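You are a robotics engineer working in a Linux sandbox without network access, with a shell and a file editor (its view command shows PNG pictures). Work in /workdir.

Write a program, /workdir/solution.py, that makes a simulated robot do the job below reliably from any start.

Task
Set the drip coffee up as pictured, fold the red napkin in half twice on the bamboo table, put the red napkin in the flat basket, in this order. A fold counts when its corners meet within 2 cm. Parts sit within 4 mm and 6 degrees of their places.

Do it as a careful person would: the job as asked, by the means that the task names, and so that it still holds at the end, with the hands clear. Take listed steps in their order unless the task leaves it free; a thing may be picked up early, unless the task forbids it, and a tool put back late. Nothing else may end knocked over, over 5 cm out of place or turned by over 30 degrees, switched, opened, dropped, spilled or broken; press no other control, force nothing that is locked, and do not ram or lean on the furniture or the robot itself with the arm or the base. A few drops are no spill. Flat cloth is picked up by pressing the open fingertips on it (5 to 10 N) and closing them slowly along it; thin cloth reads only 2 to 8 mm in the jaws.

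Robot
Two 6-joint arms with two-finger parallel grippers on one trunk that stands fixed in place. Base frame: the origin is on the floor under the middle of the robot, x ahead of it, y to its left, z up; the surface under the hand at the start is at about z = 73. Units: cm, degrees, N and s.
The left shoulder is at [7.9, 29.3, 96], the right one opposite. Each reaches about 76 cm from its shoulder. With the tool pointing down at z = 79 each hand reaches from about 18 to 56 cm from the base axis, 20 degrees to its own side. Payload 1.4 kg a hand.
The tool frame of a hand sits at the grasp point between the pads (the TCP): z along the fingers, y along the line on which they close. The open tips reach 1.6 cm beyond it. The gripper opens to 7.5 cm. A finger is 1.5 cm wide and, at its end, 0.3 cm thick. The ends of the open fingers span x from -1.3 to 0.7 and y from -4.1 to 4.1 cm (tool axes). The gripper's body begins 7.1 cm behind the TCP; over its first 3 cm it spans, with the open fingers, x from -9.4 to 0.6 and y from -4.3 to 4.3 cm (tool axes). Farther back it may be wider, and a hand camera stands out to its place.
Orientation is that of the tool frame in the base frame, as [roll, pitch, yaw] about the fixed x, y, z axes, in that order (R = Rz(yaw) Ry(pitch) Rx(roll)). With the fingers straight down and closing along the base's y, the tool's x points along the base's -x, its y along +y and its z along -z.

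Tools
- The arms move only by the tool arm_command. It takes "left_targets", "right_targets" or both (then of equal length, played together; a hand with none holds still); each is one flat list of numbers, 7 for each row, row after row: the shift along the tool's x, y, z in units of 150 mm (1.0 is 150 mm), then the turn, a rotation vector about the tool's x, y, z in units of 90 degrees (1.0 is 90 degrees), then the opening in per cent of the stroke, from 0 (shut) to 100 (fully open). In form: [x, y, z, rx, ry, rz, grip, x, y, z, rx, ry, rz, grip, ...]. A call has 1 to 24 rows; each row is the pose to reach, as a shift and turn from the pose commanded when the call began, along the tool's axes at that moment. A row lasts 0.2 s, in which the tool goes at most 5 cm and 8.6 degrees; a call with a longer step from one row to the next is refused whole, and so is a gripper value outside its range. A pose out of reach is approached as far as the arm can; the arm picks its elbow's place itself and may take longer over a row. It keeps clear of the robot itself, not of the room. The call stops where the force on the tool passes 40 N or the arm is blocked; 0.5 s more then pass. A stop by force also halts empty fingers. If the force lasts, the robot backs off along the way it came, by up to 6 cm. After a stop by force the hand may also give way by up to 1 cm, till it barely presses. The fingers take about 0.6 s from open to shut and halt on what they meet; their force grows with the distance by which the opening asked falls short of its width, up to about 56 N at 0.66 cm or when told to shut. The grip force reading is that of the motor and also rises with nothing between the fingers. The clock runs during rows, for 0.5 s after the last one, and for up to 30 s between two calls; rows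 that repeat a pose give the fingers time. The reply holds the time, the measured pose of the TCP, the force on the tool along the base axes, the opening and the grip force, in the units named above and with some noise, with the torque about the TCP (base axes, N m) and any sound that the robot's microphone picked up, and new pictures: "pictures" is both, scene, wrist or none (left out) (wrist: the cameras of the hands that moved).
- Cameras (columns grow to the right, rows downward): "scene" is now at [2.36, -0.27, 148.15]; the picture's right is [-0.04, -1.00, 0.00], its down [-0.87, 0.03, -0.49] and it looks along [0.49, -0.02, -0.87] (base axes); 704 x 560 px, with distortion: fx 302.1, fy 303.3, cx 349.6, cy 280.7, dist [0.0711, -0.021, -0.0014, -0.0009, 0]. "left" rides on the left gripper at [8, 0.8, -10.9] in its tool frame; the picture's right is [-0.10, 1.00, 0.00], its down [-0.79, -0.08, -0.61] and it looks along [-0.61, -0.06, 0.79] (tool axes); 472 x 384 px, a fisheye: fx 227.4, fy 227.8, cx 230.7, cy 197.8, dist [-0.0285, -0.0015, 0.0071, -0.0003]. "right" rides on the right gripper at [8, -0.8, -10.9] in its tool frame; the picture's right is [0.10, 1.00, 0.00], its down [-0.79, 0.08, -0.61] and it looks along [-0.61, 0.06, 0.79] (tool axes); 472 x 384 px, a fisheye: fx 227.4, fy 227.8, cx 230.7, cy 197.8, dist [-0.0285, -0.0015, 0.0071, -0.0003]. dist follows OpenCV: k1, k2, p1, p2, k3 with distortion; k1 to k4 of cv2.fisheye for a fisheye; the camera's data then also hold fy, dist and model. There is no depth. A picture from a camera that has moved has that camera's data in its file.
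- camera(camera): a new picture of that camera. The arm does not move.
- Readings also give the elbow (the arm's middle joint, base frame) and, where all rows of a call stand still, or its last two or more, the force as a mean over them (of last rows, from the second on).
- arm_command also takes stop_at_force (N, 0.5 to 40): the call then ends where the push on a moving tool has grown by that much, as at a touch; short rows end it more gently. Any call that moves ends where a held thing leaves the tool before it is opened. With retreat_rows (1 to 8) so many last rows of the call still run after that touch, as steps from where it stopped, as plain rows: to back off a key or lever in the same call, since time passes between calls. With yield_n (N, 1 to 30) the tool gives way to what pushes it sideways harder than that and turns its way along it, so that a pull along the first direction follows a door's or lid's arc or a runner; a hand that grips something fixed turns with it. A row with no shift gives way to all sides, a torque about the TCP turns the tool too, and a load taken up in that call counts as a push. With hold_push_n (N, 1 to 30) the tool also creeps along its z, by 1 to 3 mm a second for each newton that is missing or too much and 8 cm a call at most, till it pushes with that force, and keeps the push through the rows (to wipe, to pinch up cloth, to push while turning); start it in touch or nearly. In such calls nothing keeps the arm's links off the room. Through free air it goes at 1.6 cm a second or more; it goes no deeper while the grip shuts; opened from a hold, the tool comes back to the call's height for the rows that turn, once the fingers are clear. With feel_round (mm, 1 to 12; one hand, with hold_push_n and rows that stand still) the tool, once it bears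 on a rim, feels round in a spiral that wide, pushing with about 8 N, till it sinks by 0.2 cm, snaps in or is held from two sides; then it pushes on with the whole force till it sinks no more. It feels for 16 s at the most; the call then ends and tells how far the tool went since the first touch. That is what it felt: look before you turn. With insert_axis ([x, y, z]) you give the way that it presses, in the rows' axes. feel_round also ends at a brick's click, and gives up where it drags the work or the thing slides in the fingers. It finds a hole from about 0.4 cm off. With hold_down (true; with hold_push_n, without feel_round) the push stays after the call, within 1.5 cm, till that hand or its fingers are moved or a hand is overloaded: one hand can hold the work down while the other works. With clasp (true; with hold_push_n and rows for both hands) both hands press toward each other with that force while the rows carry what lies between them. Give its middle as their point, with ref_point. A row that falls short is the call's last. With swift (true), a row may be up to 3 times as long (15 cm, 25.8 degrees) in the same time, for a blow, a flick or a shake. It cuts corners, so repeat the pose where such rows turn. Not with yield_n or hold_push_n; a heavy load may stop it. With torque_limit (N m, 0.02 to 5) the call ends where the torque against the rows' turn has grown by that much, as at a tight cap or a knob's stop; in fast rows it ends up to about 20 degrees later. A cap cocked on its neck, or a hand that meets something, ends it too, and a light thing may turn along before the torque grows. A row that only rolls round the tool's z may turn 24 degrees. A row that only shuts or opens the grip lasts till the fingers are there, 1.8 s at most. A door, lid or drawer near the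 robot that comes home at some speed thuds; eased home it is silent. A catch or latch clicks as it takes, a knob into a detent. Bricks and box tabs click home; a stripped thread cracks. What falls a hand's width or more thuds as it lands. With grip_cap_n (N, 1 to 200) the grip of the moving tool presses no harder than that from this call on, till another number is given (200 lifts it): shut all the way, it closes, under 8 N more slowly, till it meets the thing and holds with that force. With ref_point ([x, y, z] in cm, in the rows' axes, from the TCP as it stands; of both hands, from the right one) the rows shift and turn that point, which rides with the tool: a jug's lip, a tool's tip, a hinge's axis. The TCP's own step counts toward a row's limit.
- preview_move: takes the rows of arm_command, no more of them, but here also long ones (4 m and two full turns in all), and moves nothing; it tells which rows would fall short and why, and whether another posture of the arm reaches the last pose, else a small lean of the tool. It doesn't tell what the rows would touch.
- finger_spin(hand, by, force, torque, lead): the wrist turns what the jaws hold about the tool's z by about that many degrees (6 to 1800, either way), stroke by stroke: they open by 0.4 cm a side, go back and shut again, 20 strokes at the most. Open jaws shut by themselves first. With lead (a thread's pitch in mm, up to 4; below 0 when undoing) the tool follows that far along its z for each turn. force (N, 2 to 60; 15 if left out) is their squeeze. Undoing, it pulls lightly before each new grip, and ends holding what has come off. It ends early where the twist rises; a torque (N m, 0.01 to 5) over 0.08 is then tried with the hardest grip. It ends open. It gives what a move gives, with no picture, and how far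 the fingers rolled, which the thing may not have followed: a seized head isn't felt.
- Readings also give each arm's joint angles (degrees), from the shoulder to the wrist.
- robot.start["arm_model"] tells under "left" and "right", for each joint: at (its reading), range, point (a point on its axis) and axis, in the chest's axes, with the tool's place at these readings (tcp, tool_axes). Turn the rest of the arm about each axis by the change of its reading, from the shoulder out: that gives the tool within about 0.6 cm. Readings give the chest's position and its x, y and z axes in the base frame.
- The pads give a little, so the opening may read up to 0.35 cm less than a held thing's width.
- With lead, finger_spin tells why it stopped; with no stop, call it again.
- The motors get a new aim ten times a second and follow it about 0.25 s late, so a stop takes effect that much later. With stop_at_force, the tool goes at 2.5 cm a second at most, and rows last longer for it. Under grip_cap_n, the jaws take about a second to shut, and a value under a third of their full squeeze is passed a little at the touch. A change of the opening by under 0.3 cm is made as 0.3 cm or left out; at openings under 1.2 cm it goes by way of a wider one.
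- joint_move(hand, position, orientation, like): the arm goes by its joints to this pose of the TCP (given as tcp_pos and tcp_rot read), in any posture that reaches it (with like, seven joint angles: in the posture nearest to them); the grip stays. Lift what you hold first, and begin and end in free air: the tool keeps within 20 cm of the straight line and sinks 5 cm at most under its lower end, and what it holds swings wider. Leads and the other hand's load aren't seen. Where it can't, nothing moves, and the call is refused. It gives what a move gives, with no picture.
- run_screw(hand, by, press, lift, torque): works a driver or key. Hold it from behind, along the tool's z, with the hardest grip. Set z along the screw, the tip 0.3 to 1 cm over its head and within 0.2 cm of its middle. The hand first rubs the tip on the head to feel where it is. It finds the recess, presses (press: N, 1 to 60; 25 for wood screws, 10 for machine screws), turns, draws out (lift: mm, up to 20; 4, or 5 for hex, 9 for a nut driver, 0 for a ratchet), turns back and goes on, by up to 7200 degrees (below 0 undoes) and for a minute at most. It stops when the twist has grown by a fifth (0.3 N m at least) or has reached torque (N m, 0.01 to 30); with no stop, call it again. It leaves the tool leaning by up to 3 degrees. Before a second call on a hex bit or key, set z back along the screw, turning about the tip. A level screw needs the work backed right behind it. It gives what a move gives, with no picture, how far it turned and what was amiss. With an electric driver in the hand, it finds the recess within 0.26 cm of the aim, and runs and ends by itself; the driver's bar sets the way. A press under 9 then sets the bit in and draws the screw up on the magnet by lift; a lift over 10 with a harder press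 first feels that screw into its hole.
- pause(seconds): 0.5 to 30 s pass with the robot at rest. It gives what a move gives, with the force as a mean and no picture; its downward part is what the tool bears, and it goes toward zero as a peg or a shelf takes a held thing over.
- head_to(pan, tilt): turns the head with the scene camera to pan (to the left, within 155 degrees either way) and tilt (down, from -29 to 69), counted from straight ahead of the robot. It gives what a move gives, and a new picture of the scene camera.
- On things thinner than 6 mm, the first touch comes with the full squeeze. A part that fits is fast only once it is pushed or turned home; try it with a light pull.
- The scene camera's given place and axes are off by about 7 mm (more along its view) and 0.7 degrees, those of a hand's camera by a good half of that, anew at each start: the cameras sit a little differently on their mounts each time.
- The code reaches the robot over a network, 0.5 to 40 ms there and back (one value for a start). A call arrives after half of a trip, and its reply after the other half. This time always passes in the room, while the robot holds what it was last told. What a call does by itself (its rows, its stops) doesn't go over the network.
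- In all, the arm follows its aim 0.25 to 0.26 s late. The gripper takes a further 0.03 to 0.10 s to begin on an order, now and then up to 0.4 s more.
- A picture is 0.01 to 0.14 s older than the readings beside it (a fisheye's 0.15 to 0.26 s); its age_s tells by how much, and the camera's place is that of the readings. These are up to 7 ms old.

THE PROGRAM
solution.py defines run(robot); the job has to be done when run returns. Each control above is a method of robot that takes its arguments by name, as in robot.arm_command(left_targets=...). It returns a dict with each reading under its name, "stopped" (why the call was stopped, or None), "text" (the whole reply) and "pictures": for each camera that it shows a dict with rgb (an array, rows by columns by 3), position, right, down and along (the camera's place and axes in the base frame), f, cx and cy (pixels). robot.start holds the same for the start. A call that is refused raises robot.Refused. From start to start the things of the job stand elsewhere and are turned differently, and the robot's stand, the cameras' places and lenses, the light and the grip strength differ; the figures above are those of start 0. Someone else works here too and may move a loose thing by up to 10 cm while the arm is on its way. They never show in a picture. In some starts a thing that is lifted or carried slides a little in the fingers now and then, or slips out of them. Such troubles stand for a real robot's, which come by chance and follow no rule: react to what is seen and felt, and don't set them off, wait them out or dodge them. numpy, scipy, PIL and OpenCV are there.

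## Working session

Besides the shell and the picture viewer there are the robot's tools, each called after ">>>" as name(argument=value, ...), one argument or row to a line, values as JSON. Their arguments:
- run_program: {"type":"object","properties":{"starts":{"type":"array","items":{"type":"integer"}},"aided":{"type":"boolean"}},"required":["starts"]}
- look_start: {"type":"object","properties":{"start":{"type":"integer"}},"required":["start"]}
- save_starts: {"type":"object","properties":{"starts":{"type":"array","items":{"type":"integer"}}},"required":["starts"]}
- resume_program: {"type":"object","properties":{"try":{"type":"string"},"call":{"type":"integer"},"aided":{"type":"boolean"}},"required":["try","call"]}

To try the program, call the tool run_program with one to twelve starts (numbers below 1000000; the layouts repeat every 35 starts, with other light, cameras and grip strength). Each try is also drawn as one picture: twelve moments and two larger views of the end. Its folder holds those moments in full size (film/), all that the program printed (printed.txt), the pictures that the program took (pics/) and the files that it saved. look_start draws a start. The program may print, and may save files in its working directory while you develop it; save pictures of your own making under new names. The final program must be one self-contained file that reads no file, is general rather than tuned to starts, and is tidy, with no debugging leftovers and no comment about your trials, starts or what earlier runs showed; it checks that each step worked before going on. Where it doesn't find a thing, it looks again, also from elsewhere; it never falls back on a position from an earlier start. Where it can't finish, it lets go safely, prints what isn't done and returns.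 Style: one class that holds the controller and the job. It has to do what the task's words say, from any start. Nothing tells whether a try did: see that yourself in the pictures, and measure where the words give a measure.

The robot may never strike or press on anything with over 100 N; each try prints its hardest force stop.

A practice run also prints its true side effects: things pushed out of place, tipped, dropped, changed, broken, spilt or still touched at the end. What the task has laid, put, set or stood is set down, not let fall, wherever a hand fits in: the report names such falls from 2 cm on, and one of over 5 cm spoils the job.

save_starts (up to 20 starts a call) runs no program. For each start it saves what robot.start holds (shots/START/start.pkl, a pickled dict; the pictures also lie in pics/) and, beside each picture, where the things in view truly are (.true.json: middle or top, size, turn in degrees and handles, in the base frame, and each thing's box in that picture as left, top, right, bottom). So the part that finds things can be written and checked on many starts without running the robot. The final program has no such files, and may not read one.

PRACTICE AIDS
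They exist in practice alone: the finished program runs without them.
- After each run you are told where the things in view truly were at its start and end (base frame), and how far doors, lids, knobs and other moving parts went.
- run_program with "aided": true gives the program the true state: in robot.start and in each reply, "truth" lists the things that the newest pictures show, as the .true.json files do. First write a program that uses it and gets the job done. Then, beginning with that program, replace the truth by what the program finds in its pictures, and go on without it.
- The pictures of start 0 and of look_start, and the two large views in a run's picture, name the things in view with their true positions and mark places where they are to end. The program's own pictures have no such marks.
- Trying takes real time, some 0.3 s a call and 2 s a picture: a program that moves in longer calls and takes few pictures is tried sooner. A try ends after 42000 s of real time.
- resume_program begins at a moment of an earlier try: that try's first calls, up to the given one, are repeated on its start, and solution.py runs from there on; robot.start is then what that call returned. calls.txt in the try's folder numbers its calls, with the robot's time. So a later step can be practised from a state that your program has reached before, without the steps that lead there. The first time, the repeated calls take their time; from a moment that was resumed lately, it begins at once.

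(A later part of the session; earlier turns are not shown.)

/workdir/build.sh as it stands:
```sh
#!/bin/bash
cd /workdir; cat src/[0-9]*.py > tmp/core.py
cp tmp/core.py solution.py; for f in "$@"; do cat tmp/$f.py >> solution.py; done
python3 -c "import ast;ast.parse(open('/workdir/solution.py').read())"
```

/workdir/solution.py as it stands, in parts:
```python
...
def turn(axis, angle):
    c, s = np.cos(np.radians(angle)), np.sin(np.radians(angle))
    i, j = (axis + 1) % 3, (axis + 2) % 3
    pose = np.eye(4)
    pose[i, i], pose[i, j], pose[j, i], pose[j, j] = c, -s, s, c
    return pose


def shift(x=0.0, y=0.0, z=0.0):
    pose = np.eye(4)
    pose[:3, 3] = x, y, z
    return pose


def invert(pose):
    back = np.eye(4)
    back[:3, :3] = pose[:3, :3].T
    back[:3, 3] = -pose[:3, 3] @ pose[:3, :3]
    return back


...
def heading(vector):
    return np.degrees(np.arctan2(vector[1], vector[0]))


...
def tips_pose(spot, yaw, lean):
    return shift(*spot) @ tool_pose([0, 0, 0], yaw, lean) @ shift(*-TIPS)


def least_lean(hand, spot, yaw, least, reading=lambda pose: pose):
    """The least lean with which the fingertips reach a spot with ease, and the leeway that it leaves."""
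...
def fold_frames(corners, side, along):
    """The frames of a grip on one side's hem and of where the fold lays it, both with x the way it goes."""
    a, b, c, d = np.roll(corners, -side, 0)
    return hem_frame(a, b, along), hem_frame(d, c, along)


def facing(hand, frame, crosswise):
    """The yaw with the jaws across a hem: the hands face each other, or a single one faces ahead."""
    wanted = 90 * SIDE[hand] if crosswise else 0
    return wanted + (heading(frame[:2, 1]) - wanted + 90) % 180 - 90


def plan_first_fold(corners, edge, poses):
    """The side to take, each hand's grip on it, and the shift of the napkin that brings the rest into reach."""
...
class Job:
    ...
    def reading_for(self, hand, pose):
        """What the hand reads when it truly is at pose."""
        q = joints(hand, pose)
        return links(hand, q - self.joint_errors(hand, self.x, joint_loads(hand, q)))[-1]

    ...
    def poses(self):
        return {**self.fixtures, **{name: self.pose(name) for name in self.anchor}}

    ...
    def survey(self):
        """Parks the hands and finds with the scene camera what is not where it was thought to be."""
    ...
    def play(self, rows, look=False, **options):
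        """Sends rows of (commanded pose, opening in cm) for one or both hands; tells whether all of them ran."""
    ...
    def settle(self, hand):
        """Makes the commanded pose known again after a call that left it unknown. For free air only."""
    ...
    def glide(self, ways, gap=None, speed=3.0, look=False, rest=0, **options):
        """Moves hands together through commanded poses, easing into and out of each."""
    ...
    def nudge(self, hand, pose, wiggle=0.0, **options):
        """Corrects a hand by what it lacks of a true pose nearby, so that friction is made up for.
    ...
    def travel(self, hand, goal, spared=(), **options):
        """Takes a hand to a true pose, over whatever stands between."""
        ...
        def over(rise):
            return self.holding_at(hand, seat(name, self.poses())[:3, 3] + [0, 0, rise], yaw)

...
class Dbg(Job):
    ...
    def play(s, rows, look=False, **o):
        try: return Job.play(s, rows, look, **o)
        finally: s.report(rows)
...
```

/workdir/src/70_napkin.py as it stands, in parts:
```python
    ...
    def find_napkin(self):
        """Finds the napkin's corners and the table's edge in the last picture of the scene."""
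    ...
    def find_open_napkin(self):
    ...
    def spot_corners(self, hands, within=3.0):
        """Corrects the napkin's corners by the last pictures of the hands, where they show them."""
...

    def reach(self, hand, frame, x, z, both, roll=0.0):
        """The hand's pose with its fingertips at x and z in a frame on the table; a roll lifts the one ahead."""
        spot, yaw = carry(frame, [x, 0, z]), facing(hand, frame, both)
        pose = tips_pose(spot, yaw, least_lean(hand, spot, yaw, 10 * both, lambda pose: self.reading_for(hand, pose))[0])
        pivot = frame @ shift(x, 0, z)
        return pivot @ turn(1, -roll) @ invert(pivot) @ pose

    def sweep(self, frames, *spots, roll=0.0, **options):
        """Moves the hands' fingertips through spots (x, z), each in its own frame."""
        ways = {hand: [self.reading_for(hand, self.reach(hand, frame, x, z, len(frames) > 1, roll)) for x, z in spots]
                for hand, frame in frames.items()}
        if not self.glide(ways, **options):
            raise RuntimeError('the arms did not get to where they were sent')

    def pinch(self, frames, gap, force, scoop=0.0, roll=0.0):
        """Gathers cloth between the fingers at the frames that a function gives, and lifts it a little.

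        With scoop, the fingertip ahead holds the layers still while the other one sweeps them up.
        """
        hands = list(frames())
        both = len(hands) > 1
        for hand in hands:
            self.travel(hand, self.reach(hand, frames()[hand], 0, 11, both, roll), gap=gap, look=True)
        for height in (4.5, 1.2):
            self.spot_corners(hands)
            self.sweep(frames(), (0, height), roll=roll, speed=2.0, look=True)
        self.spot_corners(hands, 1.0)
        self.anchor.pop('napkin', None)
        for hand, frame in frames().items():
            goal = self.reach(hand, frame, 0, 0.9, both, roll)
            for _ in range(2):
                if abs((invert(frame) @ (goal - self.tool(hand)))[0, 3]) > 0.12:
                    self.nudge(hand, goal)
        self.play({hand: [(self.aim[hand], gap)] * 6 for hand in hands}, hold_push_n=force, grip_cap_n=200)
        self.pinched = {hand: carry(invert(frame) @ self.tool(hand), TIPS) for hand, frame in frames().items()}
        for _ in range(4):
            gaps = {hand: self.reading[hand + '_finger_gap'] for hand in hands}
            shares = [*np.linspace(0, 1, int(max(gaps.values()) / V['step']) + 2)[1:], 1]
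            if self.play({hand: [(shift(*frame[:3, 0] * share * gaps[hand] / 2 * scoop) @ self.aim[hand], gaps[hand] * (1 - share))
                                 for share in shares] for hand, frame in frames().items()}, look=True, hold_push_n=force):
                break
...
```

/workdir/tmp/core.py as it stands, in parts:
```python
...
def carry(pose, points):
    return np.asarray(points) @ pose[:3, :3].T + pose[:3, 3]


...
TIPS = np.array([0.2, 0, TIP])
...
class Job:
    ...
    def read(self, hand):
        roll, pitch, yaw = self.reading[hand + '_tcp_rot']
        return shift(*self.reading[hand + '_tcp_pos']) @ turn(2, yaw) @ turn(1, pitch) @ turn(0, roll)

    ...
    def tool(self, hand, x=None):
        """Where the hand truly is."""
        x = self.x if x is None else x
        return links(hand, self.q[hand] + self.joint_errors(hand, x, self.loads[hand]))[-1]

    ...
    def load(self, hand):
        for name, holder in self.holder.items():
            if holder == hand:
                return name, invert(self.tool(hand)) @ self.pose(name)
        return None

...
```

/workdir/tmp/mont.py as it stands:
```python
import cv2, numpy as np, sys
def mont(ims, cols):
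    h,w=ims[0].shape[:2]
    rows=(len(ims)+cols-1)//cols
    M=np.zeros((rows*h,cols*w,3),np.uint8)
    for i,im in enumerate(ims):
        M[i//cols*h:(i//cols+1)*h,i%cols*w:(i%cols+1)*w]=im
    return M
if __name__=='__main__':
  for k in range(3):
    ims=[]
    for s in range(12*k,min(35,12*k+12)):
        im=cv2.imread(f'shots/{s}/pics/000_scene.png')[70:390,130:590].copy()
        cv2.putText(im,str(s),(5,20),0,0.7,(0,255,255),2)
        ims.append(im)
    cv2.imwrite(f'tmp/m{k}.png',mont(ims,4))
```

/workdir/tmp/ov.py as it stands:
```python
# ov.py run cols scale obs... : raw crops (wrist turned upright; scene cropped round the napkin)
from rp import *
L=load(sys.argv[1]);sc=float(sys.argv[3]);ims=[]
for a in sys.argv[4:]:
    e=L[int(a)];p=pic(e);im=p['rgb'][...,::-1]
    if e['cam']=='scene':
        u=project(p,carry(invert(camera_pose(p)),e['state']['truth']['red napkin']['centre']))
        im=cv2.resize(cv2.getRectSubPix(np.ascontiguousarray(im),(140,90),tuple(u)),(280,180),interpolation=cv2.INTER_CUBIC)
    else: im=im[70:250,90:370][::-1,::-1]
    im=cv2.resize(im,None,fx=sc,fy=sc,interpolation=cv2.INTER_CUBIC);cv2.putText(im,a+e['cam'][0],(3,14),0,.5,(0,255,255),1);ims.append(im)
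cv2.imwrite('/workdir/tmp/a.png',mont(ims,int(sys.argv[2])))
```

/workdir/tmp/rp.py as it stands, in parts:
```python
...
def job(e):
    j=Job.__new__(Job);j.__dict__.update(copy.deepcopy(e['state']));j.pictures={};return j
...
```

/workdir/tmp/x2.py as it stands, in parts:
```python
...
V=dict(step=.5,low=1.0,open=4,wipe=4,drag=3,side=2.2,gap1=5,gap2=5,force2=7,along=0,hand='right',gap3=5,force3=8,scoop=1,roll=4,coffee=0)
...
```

View /workdir/tmp/a.png

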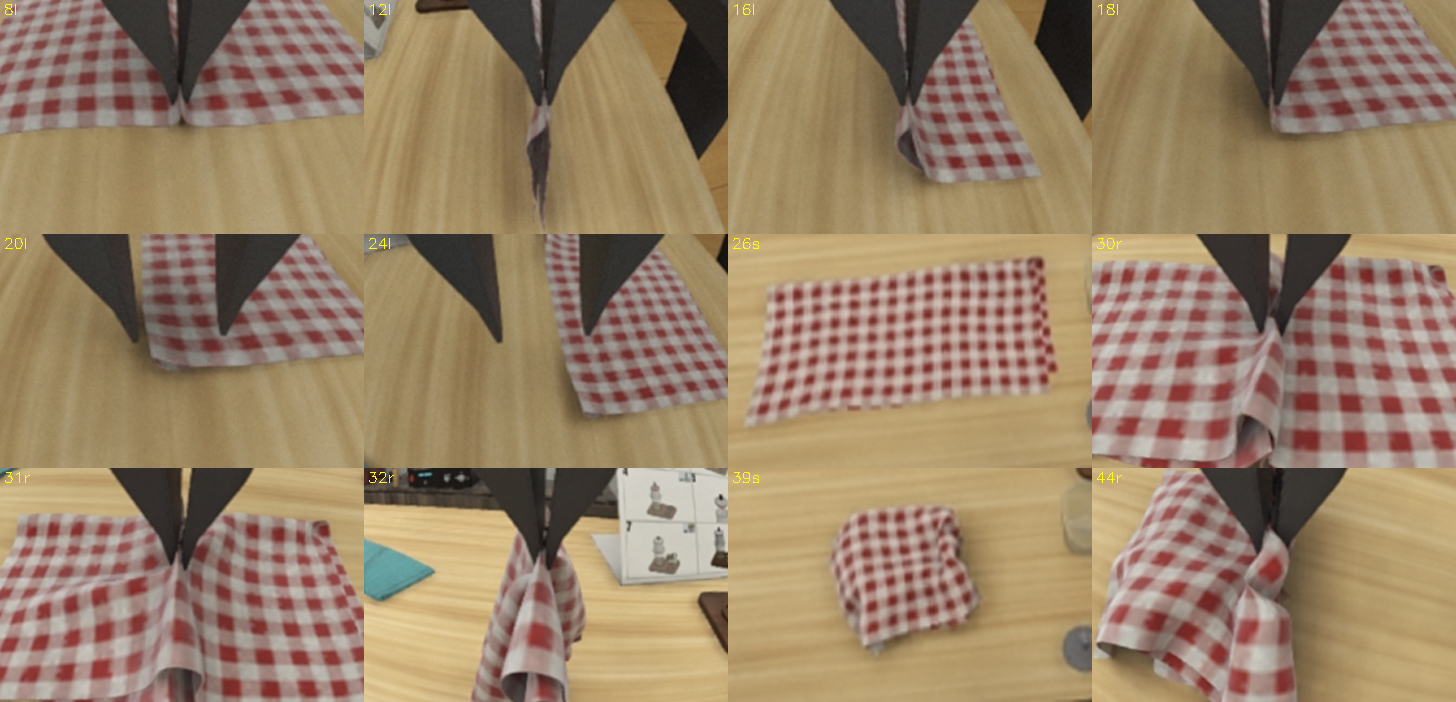

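```bash
cd /workdir; ls runs/018_start78/film runs/017_start41/film; python3 - <<'E'
import cv2,glob
im=cv2.imread(sorted(glob.glob('/workdir/runs/018_start78/film/*'))[0]);print(im.shape)
E
cat tmp/x1.py | head -60; cat shots/6/pics/*scene.true.json | python3 -c "
import json,sys
d=json.load(sys.stdin)
d=d if isinstance(d,list) else d.get('things',d)
for t in d:
    if 'napkin' in t['name'] or 'basket' in t['name'] or 'shirt' in t['name']: print(t)"
```

```text
runs/017_start41/film:
00_0s.png
01_30s.png
02_56s.png
03_83s.png
04_110s.png
05_142s.png
06_194s.png
07_249s.png
08_316s.png
09_379s.png
10_463s.png
11_525s.png

runs/018_start78/film:
00_0s.png
01_8s.png
02_25s.png
03_54s.png
04_74s.png
05_89s.png
06_102s.png
07_118s.png
08_140s.png
09_151s.png
10_179s.png
11_188s.png
(400, 640, 3)

VAR=[(2.5,.3),(3.7,.3),(5,.3),(3.7,1.0),(5,-.6),(7,-.6),(3.7,-.6),(5,1.0)]
def snap(s,tag,hands=SIDE):
    for h in hands: cv2.imwrite('%s_%s.png'%(tag,h[0]),s.pictures[h]['rgb'][...,::-1])
def exp(s):
    import os
    k=int(os.getcwd().split('start')[-1]);k=STARTS.index(k)
    for hand in SIDE: s.see_fingers(hand, s.robot.start['pictures'][hand])
    s.survey();s.find_napkin();s.P('edge',s.edge,'nap',s.pose('napkin')[:3,3],heading(s.pose('napkin')[:2,0]))
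    fr=s.pose('napkin');a=heading(fr[:2,0]);C=carry(fr,CORNERS)
    for trial in range(4):
        gap,out=VAR[(k+trial*2+(k//8)*0)%8]
        def goal(h,z):
            c=C[0 if h=='left' else 1]
            p=c+carry(turn(2,a),[.3-out+gap/2,SIDE[h]*2.2,0]);p[2]=TABLE+z
            return pinch_pose(h,p,a+90*SIDE[h])
        def relook():
            if 'napkin' in s.anchor: C[:]=carry(s.pose('napkin'),CORNERS);return
            for h in SIDE:
                sp=cloth_spots(s.pictures[h],s.eye(h));i=0 if h=='left' else 1
                C[i]=sp[np.argmax(sp@carry(turn(2,a),[-1,-SIDE[h],0]))]
        if trial==0:
            for h in SIDE: s.travel(h,goal(h,12),gap=gap,look=True)
            relook()
        s.glide({h:[s.reading_for(h,goal(h,5))] for h in SIDE},gap=gap,look=True);relook()
        s.glide({h:[s.reading_for(h,goal(h,1.2))] for h in SIDE},speed=1.5,look=True)
        if trial==0: relook()
        for h in SIDE:
            if norm((goal(h,1)-s.tool(h))[:2,3])>.2: s.nudge(h,goal(h,.8),look=True)
        snap(s,'t%da'%trial)
        s.anchor.pop('napkin',None)
        for h in SIDE: s.P('hover',h,untwist(invert(goal(h,0))@s.tool(h)),'lean %.0f'%np.degrees(np.arccos(-s.tool(h)[2,2])))
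        s.play({h:[(s.aim[h],gap)]*6 for h in SIDE},hold_push_n=7,grip_cap_n=200)
        for h in SIDE: s.P('press',h,untwist(invert(goal(h,0))@s.tool(h)))
        s.play({h:[(s.aim[h],g) for g in list(np.linspace(gap,0,int(gap*3)+1)[1:])+[0,0]] for h in SIDE},hold_push_n=7,look=True);snap(s,'t%db'%trial)
        for h in SIDE: s.P('shut',h,untwist(invert(goal(h,0))@s.tool(h)))
        s.glide({h:[shift(z=4)@s.aim[h]] for h in SIDE},speed=1,look=True);snap(s,'t%dc'%trial)
        s.P('RES',trial,gap,out,[s.reading[h+'_finger_gap'] for h in SIDE],'margin',C[:2,0]-s.edge)
        for h in SIDE: s.settle(h)
        s.glide({h:[s.reading_for(h,goal(h,1))] for h in SIDE},speed=1)
        s.glide({h:[s.aim[h]] for h in SIDE},gap=4,rest=4)
        s.glide({h:[s.reading_for(h,goal(h,7))] for h in SIDE},look=True);snap(s,'t%dd'%trial);relook()
STARTS=[35,36,38,43,45,46,48,52,53,54,55,57]
Dbg.run=exp
{'name': 'red napkin', 'centre': [45.2, 7.6, 73.0], 'corners': [[29.3, 23.1, 73.1], [29.8, -7.2, 73.1], [60.2, -7.3, 73.1], [59.6, 23.0, 73.1]], 'top_z': 73.2, 'own_corners': [[29.3, 23.1, 73.1], [29.8, -7.2, 73.1], [60.2, -7.3, 73.1], [59.6, 23.0, 73.1]], 'lies_open': 1.0, 'box': [201, 237, 333, 371]}
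{'name': 'guest basket', 'top': [42.6, -47.4, 73.4], 'size': [19.2, 19.2], 'yaw': -85.0}
{'name': 'flat basket', 'centre': [42.6, -47.4, 74.2], 'size': [20.0, 20.0, 2.4], 'yaw': -85.0, 'tilt': 0, 'foot_top_z': [73.0, 75.4], 'box': [408, 207, 507, 286]}
```

```bash
cd /workdir/tmp; which gcc cc g++ clang tcc; python3 -c "import mujoco" 2>&1 | tail -1; cat > q.py <<'E'
from rp import *
for s in (36,45,46,53,57):
    L=load('016_start%d'%s);last=None;o=[]
    for e in L:
        if e['cam']!='left' or 'red napkin' not in e['state']['truth']: continue
        C=np.array(e['state']['truth']['red napkin']['own_corners']);j=job(e)
        o.append('%.1f/%.0f:%.1f,%.1f'%(j.reading['left_finger_gap'],carry(j.tool('left'),TIPS)[2]-73,norm((C[3]-C[0])[:2]),norm((C[2]-C[1])[:2])))
    print(s,' '.join(o[:16]))
E
python3 q.py
```

```text
36 3.7/12:30.3,30.3 3.7/5:30.3,30.3 3.7/1:30.3,30.3 0.2/-0:26.3,27.1 0.2/2:26.2,27.1 4.0/7:29.2,29.4 0.0/-0:29.7,29.6 0.0/2:29.8,29.9 7.0/2:29.8,29.9 0.2/-0:23.0,25.3 0.2/2:22.4,25.4
45 5.0/12:30.3,30.4 5.0/5:30.3,30.4 5.0/1:30.3,30.4 0.2/4:24.6,24.0 4.0/7:27.6,28.7 3.7/5:27.6,28.7 3.7/1:27.6,28.7 0.2/4:25.0,24.1 4.0/7:27.6,29.0 2.5/5:27.6,29.0 2.5/1:27.6,29.0 0.1/0:25.7,28.9 0.1/4:26.3,29.5 4.0/7:27.0,29.5 5.0/5:27.0,29.5 5.0/1:27.0,29.5
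46 7.0/12:30.4,30.4 7.0/5:30.4,30.4 7.0/1:30.4,30.4 0.2/4:23.0,23.1 4.0/7:25.7,23.9 5.0/5:25.7,23.9 5.0/1:25.7,23.9 0.2/-0:21.2,20.6 0.2/3:21.8,21.1 4.0/7:22.1,21.1 3.7/5:22.1,21.1 3.7/1:22.1,21.1 0.4/-0:20.6,20.9 0.2/3:20.6,20.9 4.0/7:21.3,20.7 3.7/5:21.3,20.7
53 2.5/12:30.3,30.3 2.5/5:30.3,30.3 2.5/1:30.3,30.3 0.0/4:29.2,30.2 4.0/7:29.2,30.2 5.0/5:29.2,30.2 5.0/1:29.2,30.2 0.6/0:24.0,26.5 0.6/2:23.3,26.7 4.0/7:27.7,28.1 5.0/5:27.7,28.1 5.0/1:27.5,28.1 0.2/0:25.8,24.3 0.2/2:26.2,24.4 4.0/7:27.6,26.4 3.7/5:27.6,26.4
57 3.7/12:30.3,30.4 3.7/5:30.3,30.4 3.7/1:30.3,30.4 0.0/-0:26.3,27.2 0.0/1:29.6,27.3 4.0/7:29.7,29.0 7.0/5:29.7,29.0 7.0/2:29.7,29.0 0.2/-0:22.2,26.5 4.0/7:22.2,27.8 5.0/5:22.2,27.8 5.0/2:22.2,27.8 0.2/-0:18.8,24.3 4.0/7:21.8,25.8 3.7/5:21.8,25.8 3.7/1:21.8,25.8which: no gcc in (/usr/local/sbin:/usr/local/bin:/usr/sbin:/usr/bin:/sbin:/bin)
which: no cc in (/usr/local/sbin:/usr/local/bin:/usr/sbin:/usr/bin:/sbin:/bin)
which: no g++ in (/usr/local/sbin:/usr/local/bin:/usr/sbin:/usr/bin:/sbin:/bin)
which: no clang in (/usr/local/sbin:/usr/local/bin:/usr/sbin:/usr/bin:/sbin:/bin)
which: no tcc in (/usr/local/sbin:/usr/local/bin:/usr/sbin:/usr/bin:/sbin:/bin)
```

```bash
cd /workdir/tmp; python3 - <<'E'
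import cv2
from mont import mont
ims=[cv2.imread('/workdir/runs/018_start78/film/'+f) for f in ('03_54s.png','04_74s.png','06_102s.png','07_118s.png')]
cv2.imwrite('a.png',mont(ims,2))
E
```

```text
(no output)
```

View /workdir/tmp/a.png

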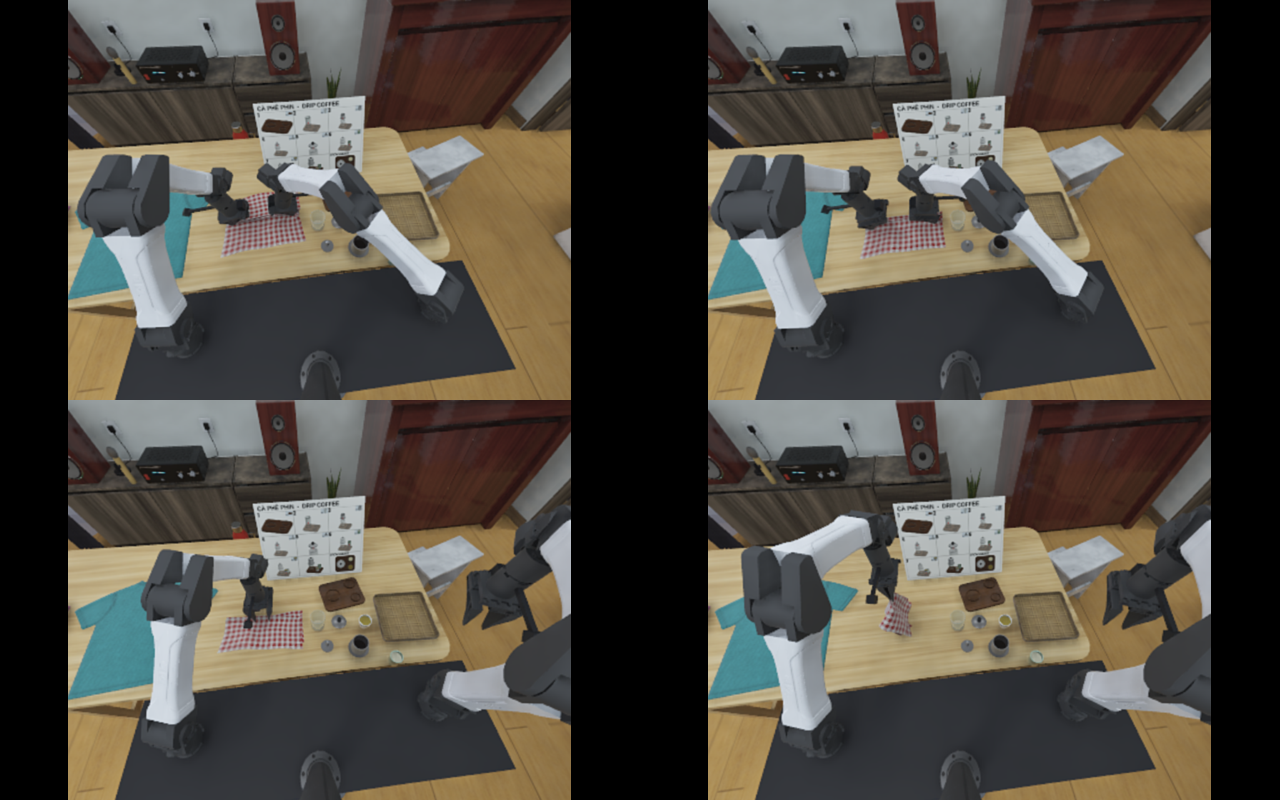

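```bash
cd /workdir/tmp; cat > q.py <<'E'
from rp import *
for r,a,b in (('018_start99',18,27),('018_start78',18,27),('017_start41',0,999)):
    L=load(r);o=[]
    for e in L[a:b]:
        t=e['state']['truth'].get('red napkin')
        if t and t['lies_open']<1 and e['cam']!='right' or r[:3]=='017' and t and t['lies_open']<.5: o.append('%d%s:%.1f'%(e['i'],e['cam'][0],t['top_z']-73))
    print(r,' '.join(o))
import re,collections
R=collections.defaultdict(list)
for d in sorted(glob.glob('/workdir/runs/016_*/out.txt')):
    for m in re.finditer(r'RES (\d) (\S+) (\S+) \[(.*?)\]',open(d).read()): R[m[2],m[3]].append(m[1]+':'+m[4].replace(' ',''))
for k in sorted(R): print(k,R[k])
E
python3 q.py
```

```text
018_start99 18l:2.5 20l:1.8 22l:1.7 24l:1.7 26s:1.7
018_start78 18l:2.9 20l:3.0 22l:2.8 24l:3.0 26s:3.0
017_start41 7l:1.8 9l:5.4 11l:8.6 13l:11.4 15l:8.6 17l:5.1 19l:3.1 21l:3.1 22l:2.4 24l:2.0 26s:2.0 27l:2.0 28l:2.0 29l:2.0 30l:3.8 31l:6.4 32l:12.7 33l:9.8 34l:6.9 35l:5.2 36l:4.8 37l:4.0 38l:4.0 39s:4.0 40r:4.0 41r:4.0 42r:4.0 43r:4.2 44r:4.8 45r:19.4 46r:18.1 47r:7.5 48r:7.4 49r:7.4 50r:7.5 51s:7.5
('2.5', '0.3') ['0:0.0,0.0', '3:0.23,0.16', '2:0.05,0.0', '1:0.0,0.0', '0:0.0,0.0', '3:0.14,0.16']
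('3.7', '-0.6') ['3:0.17,0.18', '2:0.21,0.0', '1:0.19,0.19', '0:0.0,0.19', '3:0.22,0.22', '2:0.29,0.25']
('3.7', '0.3') ['0:0.19,0.18', '3:0.0,0.19', '2:0.22,0.29', '1:0.18,0.15', '0:0.2,0.2', '3:0.17,0.2']
('3.7', '1.0') ['1:0.0,0.0', '0:0.16,0.16', '3:0.2,0.25', '2:0.21,0.18', '1:0.0,0.0', '0:0.0,0.17']
('5', '-0.6') ['2:0.17,0.18', '1:0.18,0.18', '0:0.19,0.19', '3:0.19,0.21', '2:0.18,0.22', '1:0.22,0.16']
('5', '0.3') ['1:0.22,0.22', '0:0.25,0.18', '3:0.22,0.19', '2:0.19,0.21', '1:0.59,0.2', '0:0.25,0.22']
('5', '1.0') ['2:0.19,0.22', '1:0.22,0.27', '0:0.18,0.18', '3:0.18,0.23', '2:0.2,0.2']
('7', '-0.6') ['2:0.22,0.24', '1:0.0,0.19', '0:0.2,0.77', '3:0.21,0.21', '2:0.16,0.25', '1:0.2,0.17']
```

```bash
cd /workdir; cat tmp/70_edge_v1.txt; cat src/80_run.py; cd tmp; python3 ov.py 017_start41 5 1.0 7 13 19 21 22 24 26 30 32 34 35 36 37 38 39
```

```text
    # ------------------------------------------------------------ the napkin

    def find_napkin(self):
        """Finds the napkin's corners and the table's edge in the last picture of the scene."""
        picture, eye = self.pictures['scene'], self.eye('scene')
        spots = cloth_spots(picture, eye)
        if len(spots) * PITCH ** 2 < 100:
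            raise RuntimeError('not found: napkin')
        self.corners, frame = cloth_corners(spots)
        self.edge = table_edge(picture, eye, frame[1, 3])
        return spots

    def find_open_napkin(self):
        spots = self.find_napkin()
        for quarter in range(4):
            yaw = heading(self.corners[2:].sum(0) - self.corners[:2].sum(0)) + 90 * quarter
            self.put('napkin', shift(*spots[:, :2].mean(0), TABLE) @ turn(2, yaw), [0.5, 0.5, 0.02, 0.1, 0.1, 2])
            if self.see('scene', 'napkin'):
                self.corners = np.roll(carry(self.pose('napkin'), CORNERS), quarter, 0)
                return
        del self.anchor['napkin']

    def spot_corners(self, hands, which, within=3.0):
        """Corrects these corners of the napkin by the last pictures of the hands, where they show them."""
        for i in which:
            corner = self.corners[i % 4]
            diagonal = sum((corner - other) / norm(corner - other) for other in self.corners[[i % 4 - 1, i % 4 - 3]])
            hand = min(hands, key=lambda hand: norm(self.eye(hand)[:3, 3] - corner))
            picture, eye = self.pictures[hand], self.eye(hand)
            spots = cloth_spots(picture, eye)
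            spots = spots[norm(spots - corner, axis=1) < within + 1]
            if len(spots):
                best = spots[np.argmax(spots @ diagonal)]
                around = best + [0.7 * turn(2, angle)[:3, 0] for angle in range(0, 360, 45)]
                if norm(best - corner) < within and sample(picture['clear'], project(picture, carry(invert(eye), around))).min() > 0.9:
                    self.corners[i % 4] = best + 0.15 * diagonal

    def reach(self, hand, frame, x, z, both):
        """The hand's pose with its fingertips at x and z in a hem's frame."""
        spot, yaw = carry(frame, [x, 0, z]), facing(hand, frame, both)
        return tips_pose(spot, yaw, least_lean(hand, spot, yaw, 10 * both, lambda pose: self.reading_for(hand, pose))[0])

    def sweep(self, frames, *spots, **options):
        """Moves the hands' fingertips through spots (x, z), each in its own hem's frame."""
        ways = {hand: [self.reading_for(hand, self.reach(hand, frame, x, z, len(frames) > 1)) for x, z in spots]
                for hand, frame in frames.items()}
        if not self.glide(ways, **options):
            raise RuntimeError('the arms did not get to where they were sent')

    def pinch(self, side, grips):
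        """Gathers the hem of one side between the fingers of each hand, and lifts it a little."""
        def frames():
            return {hand: fold_frames(self.corners, side, along)[0] for hand, along in grips.items()}

        both, middle = len(grips) > 1, FLAP - PINCH / 2
        for hand in grips:
            self.travel(hand, self.reach(hand, frames()[hand], middle, 11, both), gap=PINCH, look=True)
        for height in (4.5, 1.0):
            self.spot_corners(grips, (side, side + 1))
            self.sweep(frames(), (middle, height), speed=2.0, look=True)
        self.anchor.pop('napkin', None)
        self.spot_corners(grips, (side, side + 1), 1.0)
        for hand, frame in frames().items():
            goal = self.reach(hand, frame, middle, 0.6, both)
            if norm((goal - self.tool(hand))[:2, 3]) > 0.25:
                self.nudge(hand, goal)
        self.play({hand: [(self.aim[hand], PINCH)] * 6 for hand in grips}, hold_push_n=7, grip_cap_n=200)
        self.pinched = {hand: carry(invert(frame) @ self.tool(hand), TIPS) for hand, frame in frames().items()}
        for _ in range(4):
            gaps = {hand: self.reading[hand + '_finger_gap'] for hand in grips}
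            shares = [*np.linspace(0, 1, int(max(gaps.values()) / V['step']) + 2)[1:], 1]
            if self.play({hand: [(shift(*frame[:3, 0] * share * gaps[hand] / 2 * V['still']) @ self.aim[hand], gaps[hand] * (1 - share))
                                 for share in shares] for hand, frame in frames().items()}, look=True, hold_push_n=7):
                break
        self.glide({hand: [shift(z=5) @ self.aim[hand]] for hand in grips}, gap=0, speed=1.2, look=True)
        for hand in grips:
            self.settle(hand)
        if min(self.reading[hand + '_finger_gap'] for hand in grips) < 0.09:
            raise RuntimeError('the fingers did not catch the napkin')

    def lay(self, frames, floor=0.0):
        """Lets the gathered hem fall out of the jaws and wipes it over."""
        for hand, frame in frames.items():
            goal = self.reach(hand, frame, -FLAP, floor + V['low'], len(frames) > 1)
            for _ in range(2):
                if abs(goal - self.tool(hand))[:3, 3].max() > 0.25:
                    self.nudge(hand, goal, look=True)
        self.glide({hand: [self.aim[hand]] for hand in frames}, gap=V['open'], rest=4, look=True)
        if V['wipe']:
            self.glide({hand: [shift(*frame[:3, 0] * V['wipe']) @ shift(z=0.3) @ self.aim[hand]] for hand, frame in frames.items()}, speed=1.0, look=True)
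        self.sweep(frames, (V['wipe'] - FLAP, floor + 8), speed=2.0, look=True)

    def fold(self, side, grips, move=None):
        def ends():
            return {hand: fold_frames(self.corners, side, along)[1] for hand, along in grips.items()}

        self.pinch(side, grips)
        if move is not None:
            self.corners = self.corners + move
            self.sweep(ends(), (-23, 7), speed=1.5, look=True)
            self.spot_corners(grips, (side + 2, side + 3), 7)
        for way in ([(-21, 7), (-15, 9.5)], [(-10, 6.5)], [(-6.5, 3)], [(-FLAP, V['low'])]):
            self.sweep(ends(), *way, speed=1.5, look=True)
            self.spot_corners(grips, (side + 2, side + 3))
        self.lay(ends())

    def first_fold(self):
        self.survey()
        self.find_open_napkin()
        self.fold(*plan_first_fold(self.corners, self.edge, self.poses()))

    def second_fold(self):
        self.survey()
        self.find_napkin()
        self.fold(3, {'left': 0.0})

    def stow(self):
        self.survey()
        self.find_napkin()
        self.pinch(1, {'right': 0.0})
        start = fold_frames(self.corners, 1, 0.0)[0]
        basket = self.pose('basket')
        end = basket @ turn(2, -90 * round((heading(basket[:2, 0]) + 90) / 90)) @ shift(7.5)
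        self.sweep({'right': start}, (FLAP + 4, 8), (FLAP + 6, 16), speed=1.5, look=True)
        self.sweep({'right': end}, (-17, 16), speed=2.0, look=True)
        self.sweep({'right': end}, (-14, 11), (-10, 6.5), (-6.5, 3.4), (-FLAP, 0.4 + V['low']), speed=1.5, look=True)
        self.lay({'right': end}, 0.4)
        self.survey()

    def recover(self):
        """Lets go safely, takes the hands away and looks at everything again."""
        for hand in SIDE:
            if self.load(hand):
                self.put_back(hand)
            elif self.gap[hand] == 0:
                self.fingers(hand, min(self.reading[hand + '_finger_gap'] + 1.5, STROKE))
        self.survey()

    def attempt(self, step, *arguments):
        """Does a step of the job, trying again after troubles."""
        for tries in range(6):
            try:
                if tries:
                    self.recover()
                return step(*arguments)
            except RuntimeError as trouble:
                print(trouble)
                last = trouble
        raise last

    def run(self):
        for hand in SIDE:
            self.see_fingers(hand, self.robot.start['pictures'][hand])
        self.attempt(self.survey)
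        self.fixtures['card'] = shift(*self.pose('server')[:3, 3]) @ CARD
        for name in STACKING:
            self.attempt(self.place, name)
        for hand in SIDE:
            self.park(hand)


def run(robot):
    Job(robot).run()
```

View /workdir/tmp/a.png

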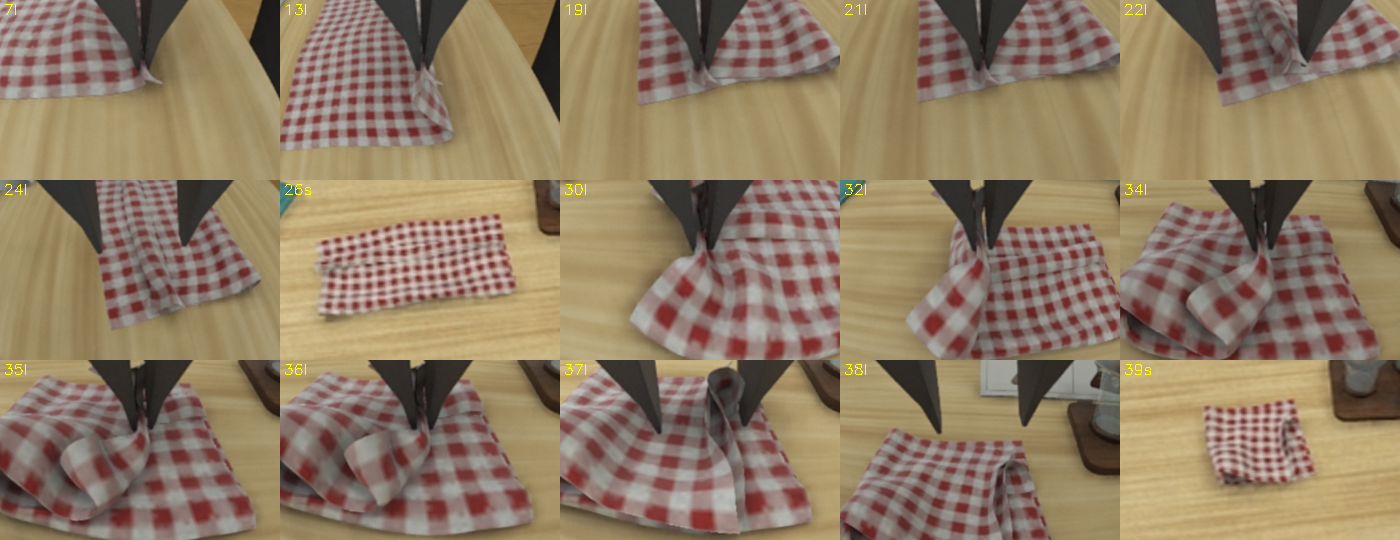

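```bash
cd /workdir/tmp
cat > lay.py <<'E'
import json,glob,numpy as np
def T(s):
    d={}
    for f in glob.glob('/workdir/shots/%d/pics/*scene.true.json'%s):
        j=json.load(open(f));j=j if isinstance(j,list) else j['things']
        for t in j: d[t['name']]=t
    return d
if __name__=='__main__':
  for s in range(35):
    d=T(s);C=np.array(d['red napkin']['own_corners']);sv=d.get('coffee server');b=d.get('flat basket');t=d['bamboo table']
    P=[d[n]['centre'] for n in ('small tumbler','phin cup','milk pot','small tea cup','phin lid','phin press') if n in d]
    print(s,'edge %.0f'%(t['top'][0]-36.5),'nap %.0f,%.0f y%.0f'%(*C.mean(0)[:2],np.degrees(np.arctan2(*(C[3]+C[2]-C[0]-C[1])[1::-1]))),'srv',sv and '%.0f,%.0f y%.0f'%(*sv['centre'][:2],sv['yaw']),'bsk',b and '%.0f,%.0f y%.0f'%(*b['centre'][:2],b['yaw']),'part ymax %.0f'%max(p[1] for p in P))
E
python3 lay.py
```

```text
0 edge 24 nap 46,20 y2 srv 55,-6 y-92 bsk 44,-31 y-91 part ymax 3
1 edge 28 nap 52,12 y5 srv 62,-20 y-80 bsk 48,-43 y-91 part ymax -7
2 edge 28 nap 46,22 y-4 srv 61,-5 y-93 bsk 45,-33 y-99 part ymax 2
3 edge 28 nap 50,18 y1 srv 62,-14 y-80 bsk 54,-38 y-92 part ymax -3
4 edge 28 nap 51,22 y-3 srv 67,-5 y-83 bsk 46,-33 y-85 part ymax 2
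5 edge 34 nap 58,13 y-3 srv 70,-15 y-79 bsk 54,-43 y-90 part ymax -9
6 edge 24 nap 45,8 y-0 srv 56,-23 y-94 bsk 43,-47 y-85 part ymax -13
7 edge 18 nap 37,7 y-4 srv 52,-24 y-72 bsk 36,-48 y-91 part ymax -12
8 edge 18 nap 42,16 y3 srv 51,-16 y-81 bsk 38,-38 y-93 part ymax -4
9 edge 34 nap 53,7 y-6 srv 64,-24 y-90 bsk 54,-48 y-94 part ymax -13
10 edge 28 nap 48,23 y-2 srv 66,-6 y-104 bsk 46,-33 y-92 part ymax 2
11 edge 24 nap 42,23 y-3 srv 56,-7 y-81 bsk 42,-33 y-88 part ymax 2
12 edge 28 nap 48,12 y-2 srv 61,-18 y-85 bsk 46,-42 y-90 part ymax -10
13 edge 28 nap 50,26 y-2 srv 58,-5 y-87 bsk 50,-29 y-90 part ymax 7
14 edge 28 nap 51,18 y-3 srv 60,-14 y-90 bsk 51,-38 y-93 part ymax -4
15 edge 28 nap 48,21 y-0 srv 60,-4 y-93 bsk 55,-33 y-88 part ymax 2
16 edge 34 nap 55,8 y-5 srv 66,-25 y-95 bsk 54,-48 y-83 part ymax -13
17 edge 34 nap 55,11 y-2 srv 66,-22 y-89 bsk 51,-43 y-86 part ymax -10
18 edge 34 nap 58,22 y2 srv 67,-10 y-75 bsk 52,-33 y-88 part ymax 1
19 edge 24 nap 46,17 y4 srv 62,-14 y-91 bsk 41,-37 y-90 part ymax -2
20 edge 24 nap 42,21 y-7 srv 54,-9 y-90 bsk 38,-33 y-91 part ymax 0
21 edge 28 nap 47,12 y1 srv 60,-15 y-89 bsk 48,-42 y-85 part ymax -9Traceback (most recent call last):
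  File "/workdir/tmp/lay.py", line 10, in <module>
    d=T(s);C=np.array(d['red napkin']['own_corners']);sv=d.get('coffee server');b=d.get('flat basket');t=d['bamboo table']
                                                                                                         ~^^^^^^^^^^^^^^^^
KeyError: 'bamboo table'
```

```bash
cd /workdir/tmp; sed -i "s/t=d\['bamboo table'\]/t=d.get('bamboo table',{'top':[36.5]})/" lay.py; python3 lay.py | tail -13; python3 -c "
from lay import T
print(T(0)['bamboo table']);print([k for k in T(0)]);print([t for k,t in T(0).items() if 'shirt' in k.lower()])"
```

```text
22 edge 0 nap 58,22 y-7 srv 65,-8 y-95 bsk 54,-33 y-92 part ymax -0
23 edge 28 nap 48,7 y0 srv 64,-24 y3 bsk 51,-47 y-87 part ymax -14
24 edge 34 nap 56,11 y-9 srv 67,-19 y-71 bsk 58,-43 y-87 part ymax -7
25 edge 34 nap 57,18 y-2 srv 65,-11 y-93 bsk 52,-38 y-83 part ymax -4
26 edge 24 nap 41,12 y-2 srv 55,-18 y-89 bsk 44,-43 y-88 part ymax -8
27 edge 34 nap 55,11 y-2 srv 66,-21 y91 bsk 55,-42 y-88 part ymax -7
28 edge 28 nap 53,28 y-2 srv 62,-2 y81 bsk 60,-28 y-82 part ymax 7
29 edge 18 nap 37,13 y-0 srv 50,-18 y-91 bsk 39,-43 y-89 part ymax -7
30 edge 34 nap 55,17 y-2 srv 66,-15 y-85 bsk 53,-37 y-92 part ymax -1
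31 edge 34 nap 56,12 y-7 srv 68,-16 y-89 bsk 52,-42 y-92 part ymax -9
32 edge 28 nap 47,18 y0 srv 63,-13 y-94 bsk 46,-37 y-90 part ymax -2
33 edge 24 nap 48,12 y-3 srv 61,-22 y-89 bsk 41,-43 y-85 part ymax -9
34 edge 28 nap 50,16 y-2 srv 60,-13 y-90 bsk 46,-38 y-94 part ymax -4
{'name': 'bamboo table', 'top': [60.0, 36.5, 73.0], 'size': [161.0, 69.0], 'yaw': -90.0}
['coffee server', 'small tumbler', 'phin cup', 'phin press', 'phin lid', 'milk pot', 'small tea cup', 'red napkin', 'bamboo table', 'guest basket', 'flat basket']
[]
```

```bash
cd /workdir; cp src/70_napkin.py tmp/70_tent_v2.txt; python3 - <<'E'
s=open('tmp/70_edge_v1.txt').read()
head=s[:s.index('    def reach(self')]
new='''    def reach(self, hand, frame, x, z, both, roll=0.0):
        """The hand's pose with its fingertips at x and z in a hem's frame; a roll lifts the one ahead."""
        spot, yaw = carry(frame, [x, 0, z]), facing(hand, frame, both)
        pose = tips_pose(spot, yaw, least_lean(hand, spot, yaw, 10 * both, lambda pose: self.reading_for(hand, pose))[0])
        pivot = frame @ shift(x, 0, z)
        return pivot @ turn(1, -roll) @ invert(pivot) @ pose

    def sweep(self, frames, *spots, roll=0.0, **options):
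        """Moves the hands' fingertips through spots (x, z), each in its own hem's frame."""
        ways = {hand: [self.reading_for(hand, self.reach(hand, frame, x, z, len(frames) > 1, roll)) for x, z in spots]
                for hand, frame in frames.items()}
        if not self.glide(ways, **options):
            raise RuntimeError('the arms did not get to where they were sent')

    def pinch(self, side, grips, gap, deep, roll, scoop, hover):
        """Gathers the hem of one side between the fingers of each hand, and lifts it a little."""
        def frames():
            return {hand: fold_frames(self.corners, side, along)[0] for hand, along in grips.items()}

        both, middle = len(grips) > 1, deep - gap / 2
        for hand in grips:
            self.travel(hand, self.reach(hand, frames()[hand], middle, 11, both, roll), gap=gap, look=True)
        for height in (hover + 3.5, hover):
            self.spot_corners(grips, (side, side + 1))
            self.sweep(frames(), (middle, height), roll=roll, speed=2.0, look=True)
        self.anchor.pop('napkin', None)
        self.spot_corners(grips, (side, side + 1), 1.0)
        for hand, frame in frames().items():
            goal = self.reach(hand, frame, middle, hover - 0.4, both, roll)
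            if norm((goal - self.tool(hand))[:2, 3]) > 0.25:
                self.nudge(hand, goal)
        self.play({hand: [(self.aim[hand], gap)] * 6 for hand in grips}, hold_push_n=7, grip_cap_n=200)
        self.pinched = {hand: carry(invert(frame) @ self.tool(hand), TIPS) for hand, frame in frames().items()}
        for _ in range(4):
            gaps = {hand: self.reading[hand + '_finger_gap'] for hand in grips}
            shares = [*np.linspace(0, 1, int(max(gaps.values()) / V['step']) + 2)[1:], 1]
            if self.play({hand: [(shift(*frame[:3, 0] * share * gaps[hand] / 2 * scoop) @ self.aim[hand], gaps[hand] * (1 - share))
                                 for share in shares] for hand, frame in frames().items()}, look=True, hold_push_n=7):
                break
        self.glide({hand: [shift(z=5) @ self.aim[hand]] for hand in grips}, gap=0, speed=1.2, look=True)
        for hand in grips:
            self.settle(hand)
        if min(self.reading[hand + '_finger_gap'] for hand in grips) < 0.09:
            raise RuntimeError('the fingers did not catch the napkin')

    def lay(self, frames, short, low, wipe):
        """Lets the gathered hem fall out of the jaws and wipes it over."""
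        for hand, frame in frames.items():
            goal = self.reach(hand, frame, -short, low, len(frames) > 1)
            for _ in range(2):
                if abs(goal - self.tool(hand))[:3, 3].max() > 0.25:
                    self.nudge(hand, goal, look=True)
        self.play({hand: [(shift(*frame[:3, 0] * gap / 2 * V['ahead']) @ self.aim[hand], gap) for gap in [*np.linspace(0, V['open'], 5)[1:], V['open']]]
                   for hand, frame in frames.items()}, look=True)
        for part in (0.5, 0.5) if wipe else ():
            self.glide({hand: [shift(*frame[:3, 0] * wipe * part) @ shift(z=V['rise'] * part) @ self.aim[hand]] for hand, frame in frames.items()}, speed=1.0, look=True)
        self.glide({hand: [shift(z=7) @ self.aim[hand]] for hand in frames}, speed=2.0, look=True)

    def fold(self, side, grips, move, layers):
        def ends():
            return {hand: fold_frames(self.corners, side, along)[1] for hand, along in grips.items()}

        deep, low = V['deep%d' % layers], V['low%d' % layers]
        self.pinch(side, grips, V['gap%d' % layers], deep, V['roll%d' % layers], V['scoop%d' % layers], 0.6 + 0.5 * layers)
        if move is not None:
            self.corners = self.corners + move
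            self.sweep(ends(), (-23, 7), speed=1.5, look=True)
            self.spot_corners(grips, (side + 2, side + 3), 7)
        for way in ([(-21, 7), (-15, 9.5)], [(-10, 6.5), (-6.5, low + 2)]):
            self.sweep(ends(), *way, speed=1.5, look=True)
            self.spot_corners(grips, (side + 2, side + 3))
        self.sweep(ends(), (-deep, low), speed=1.5, look=True)
        self.lay(ends(), deep, low, V['wipe'])

    def first_fold(self):
        self.survey()
        self.find_open_napkin()
        self.fold(*plan_first_fold(self.corners, self.edge, self.poses()), 1)

    def second_fold(self):
        self.survey()
        self.find_napkin()
        self.fold(1, {'left': V['along']}, None, 2)

    def stow(self):
        self.survey()
        self.find_napkin()
        self.pinch(1, {'right': 0.0}, V['gap3'], V['deep3'], V['roll3'], 1, 3.0)
        start = fold_frames(self.corners, 1, 0.0)[0]
        basket = self.pose('basket')
        end = basket @ turn(2, -90 * round((heading(basket[:2, 0]) + 90) / 90)) @ shift(7)
        self.sweep({'right': start}, (V['deep3'] + 3, 8), (V['deep3'] + 5, 23), speed=1.5, look=True)
        self.sweep({'right': end}, (-15, 23), (-15, 14), speed=2.0, look=True)
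        self.sweep({'right': end}, (-13, 11), (-9, 7), speed=1.5, look=True)
        self.sweep({'right': end}, (-5.5, 4), (-3.5, 2.4), speed=1.5, look=True)
        self.lay({'right': end}, 3.5, 2.4, 0)
        self.survey()
'''
open('src/70_napkin.py','w').write(head+new)
x=open('tmp/x2.py').read()
import re
x=re.sub(r"V=dict\(.*\)\n","V=dict(step=.5,open=4,ahead=1,wipe=4,rise=0,gap1=5,deep1=4.4,roll1=0,scoop1=0,low1=1.0,gap2=5.2,deep2=4.4,roll2=4,scoop2=1,low2=1.6,along=0,gap3=6,deep3=4.8,roll3=7,coffee=0)\n",x,1)
open('tmp/x2.py','w').write(x)
E
cat > tmp/vars.py <<'E'
VARS={111:{},128:dict(deep1=4.0,deep2=4.0,wipe=3,roll1=2),131:dict(rise=1.5,roll1=2,scoop1=1),126:dict(deep1=4.8,deep2=4.8,wipe=5,low2=1.3,deep3=4,gap3=5.5),117:dict(deep1=3.6,roll1=2.5,deep2=3.8,open=5,wipe=2,roll3=11),138:dict(ahead=0,wipe=6,along=1.5,deep3=5.5,gap3=7)}
E
python3 -c "print([s%35 for s in (111,128,131,126,117,138)])"; ./build.sh dbg vars x2; python3 -m pyflakes solution.py 2>/dev/null | head; python3 -c "import ast;ast.parse(open('/workdir/solution.py').read())"
```

```text
[6, 23, 26, 21, 12, 33]<stdin>:104: DeprecationWarning: 'count' is passed as positional argument
```

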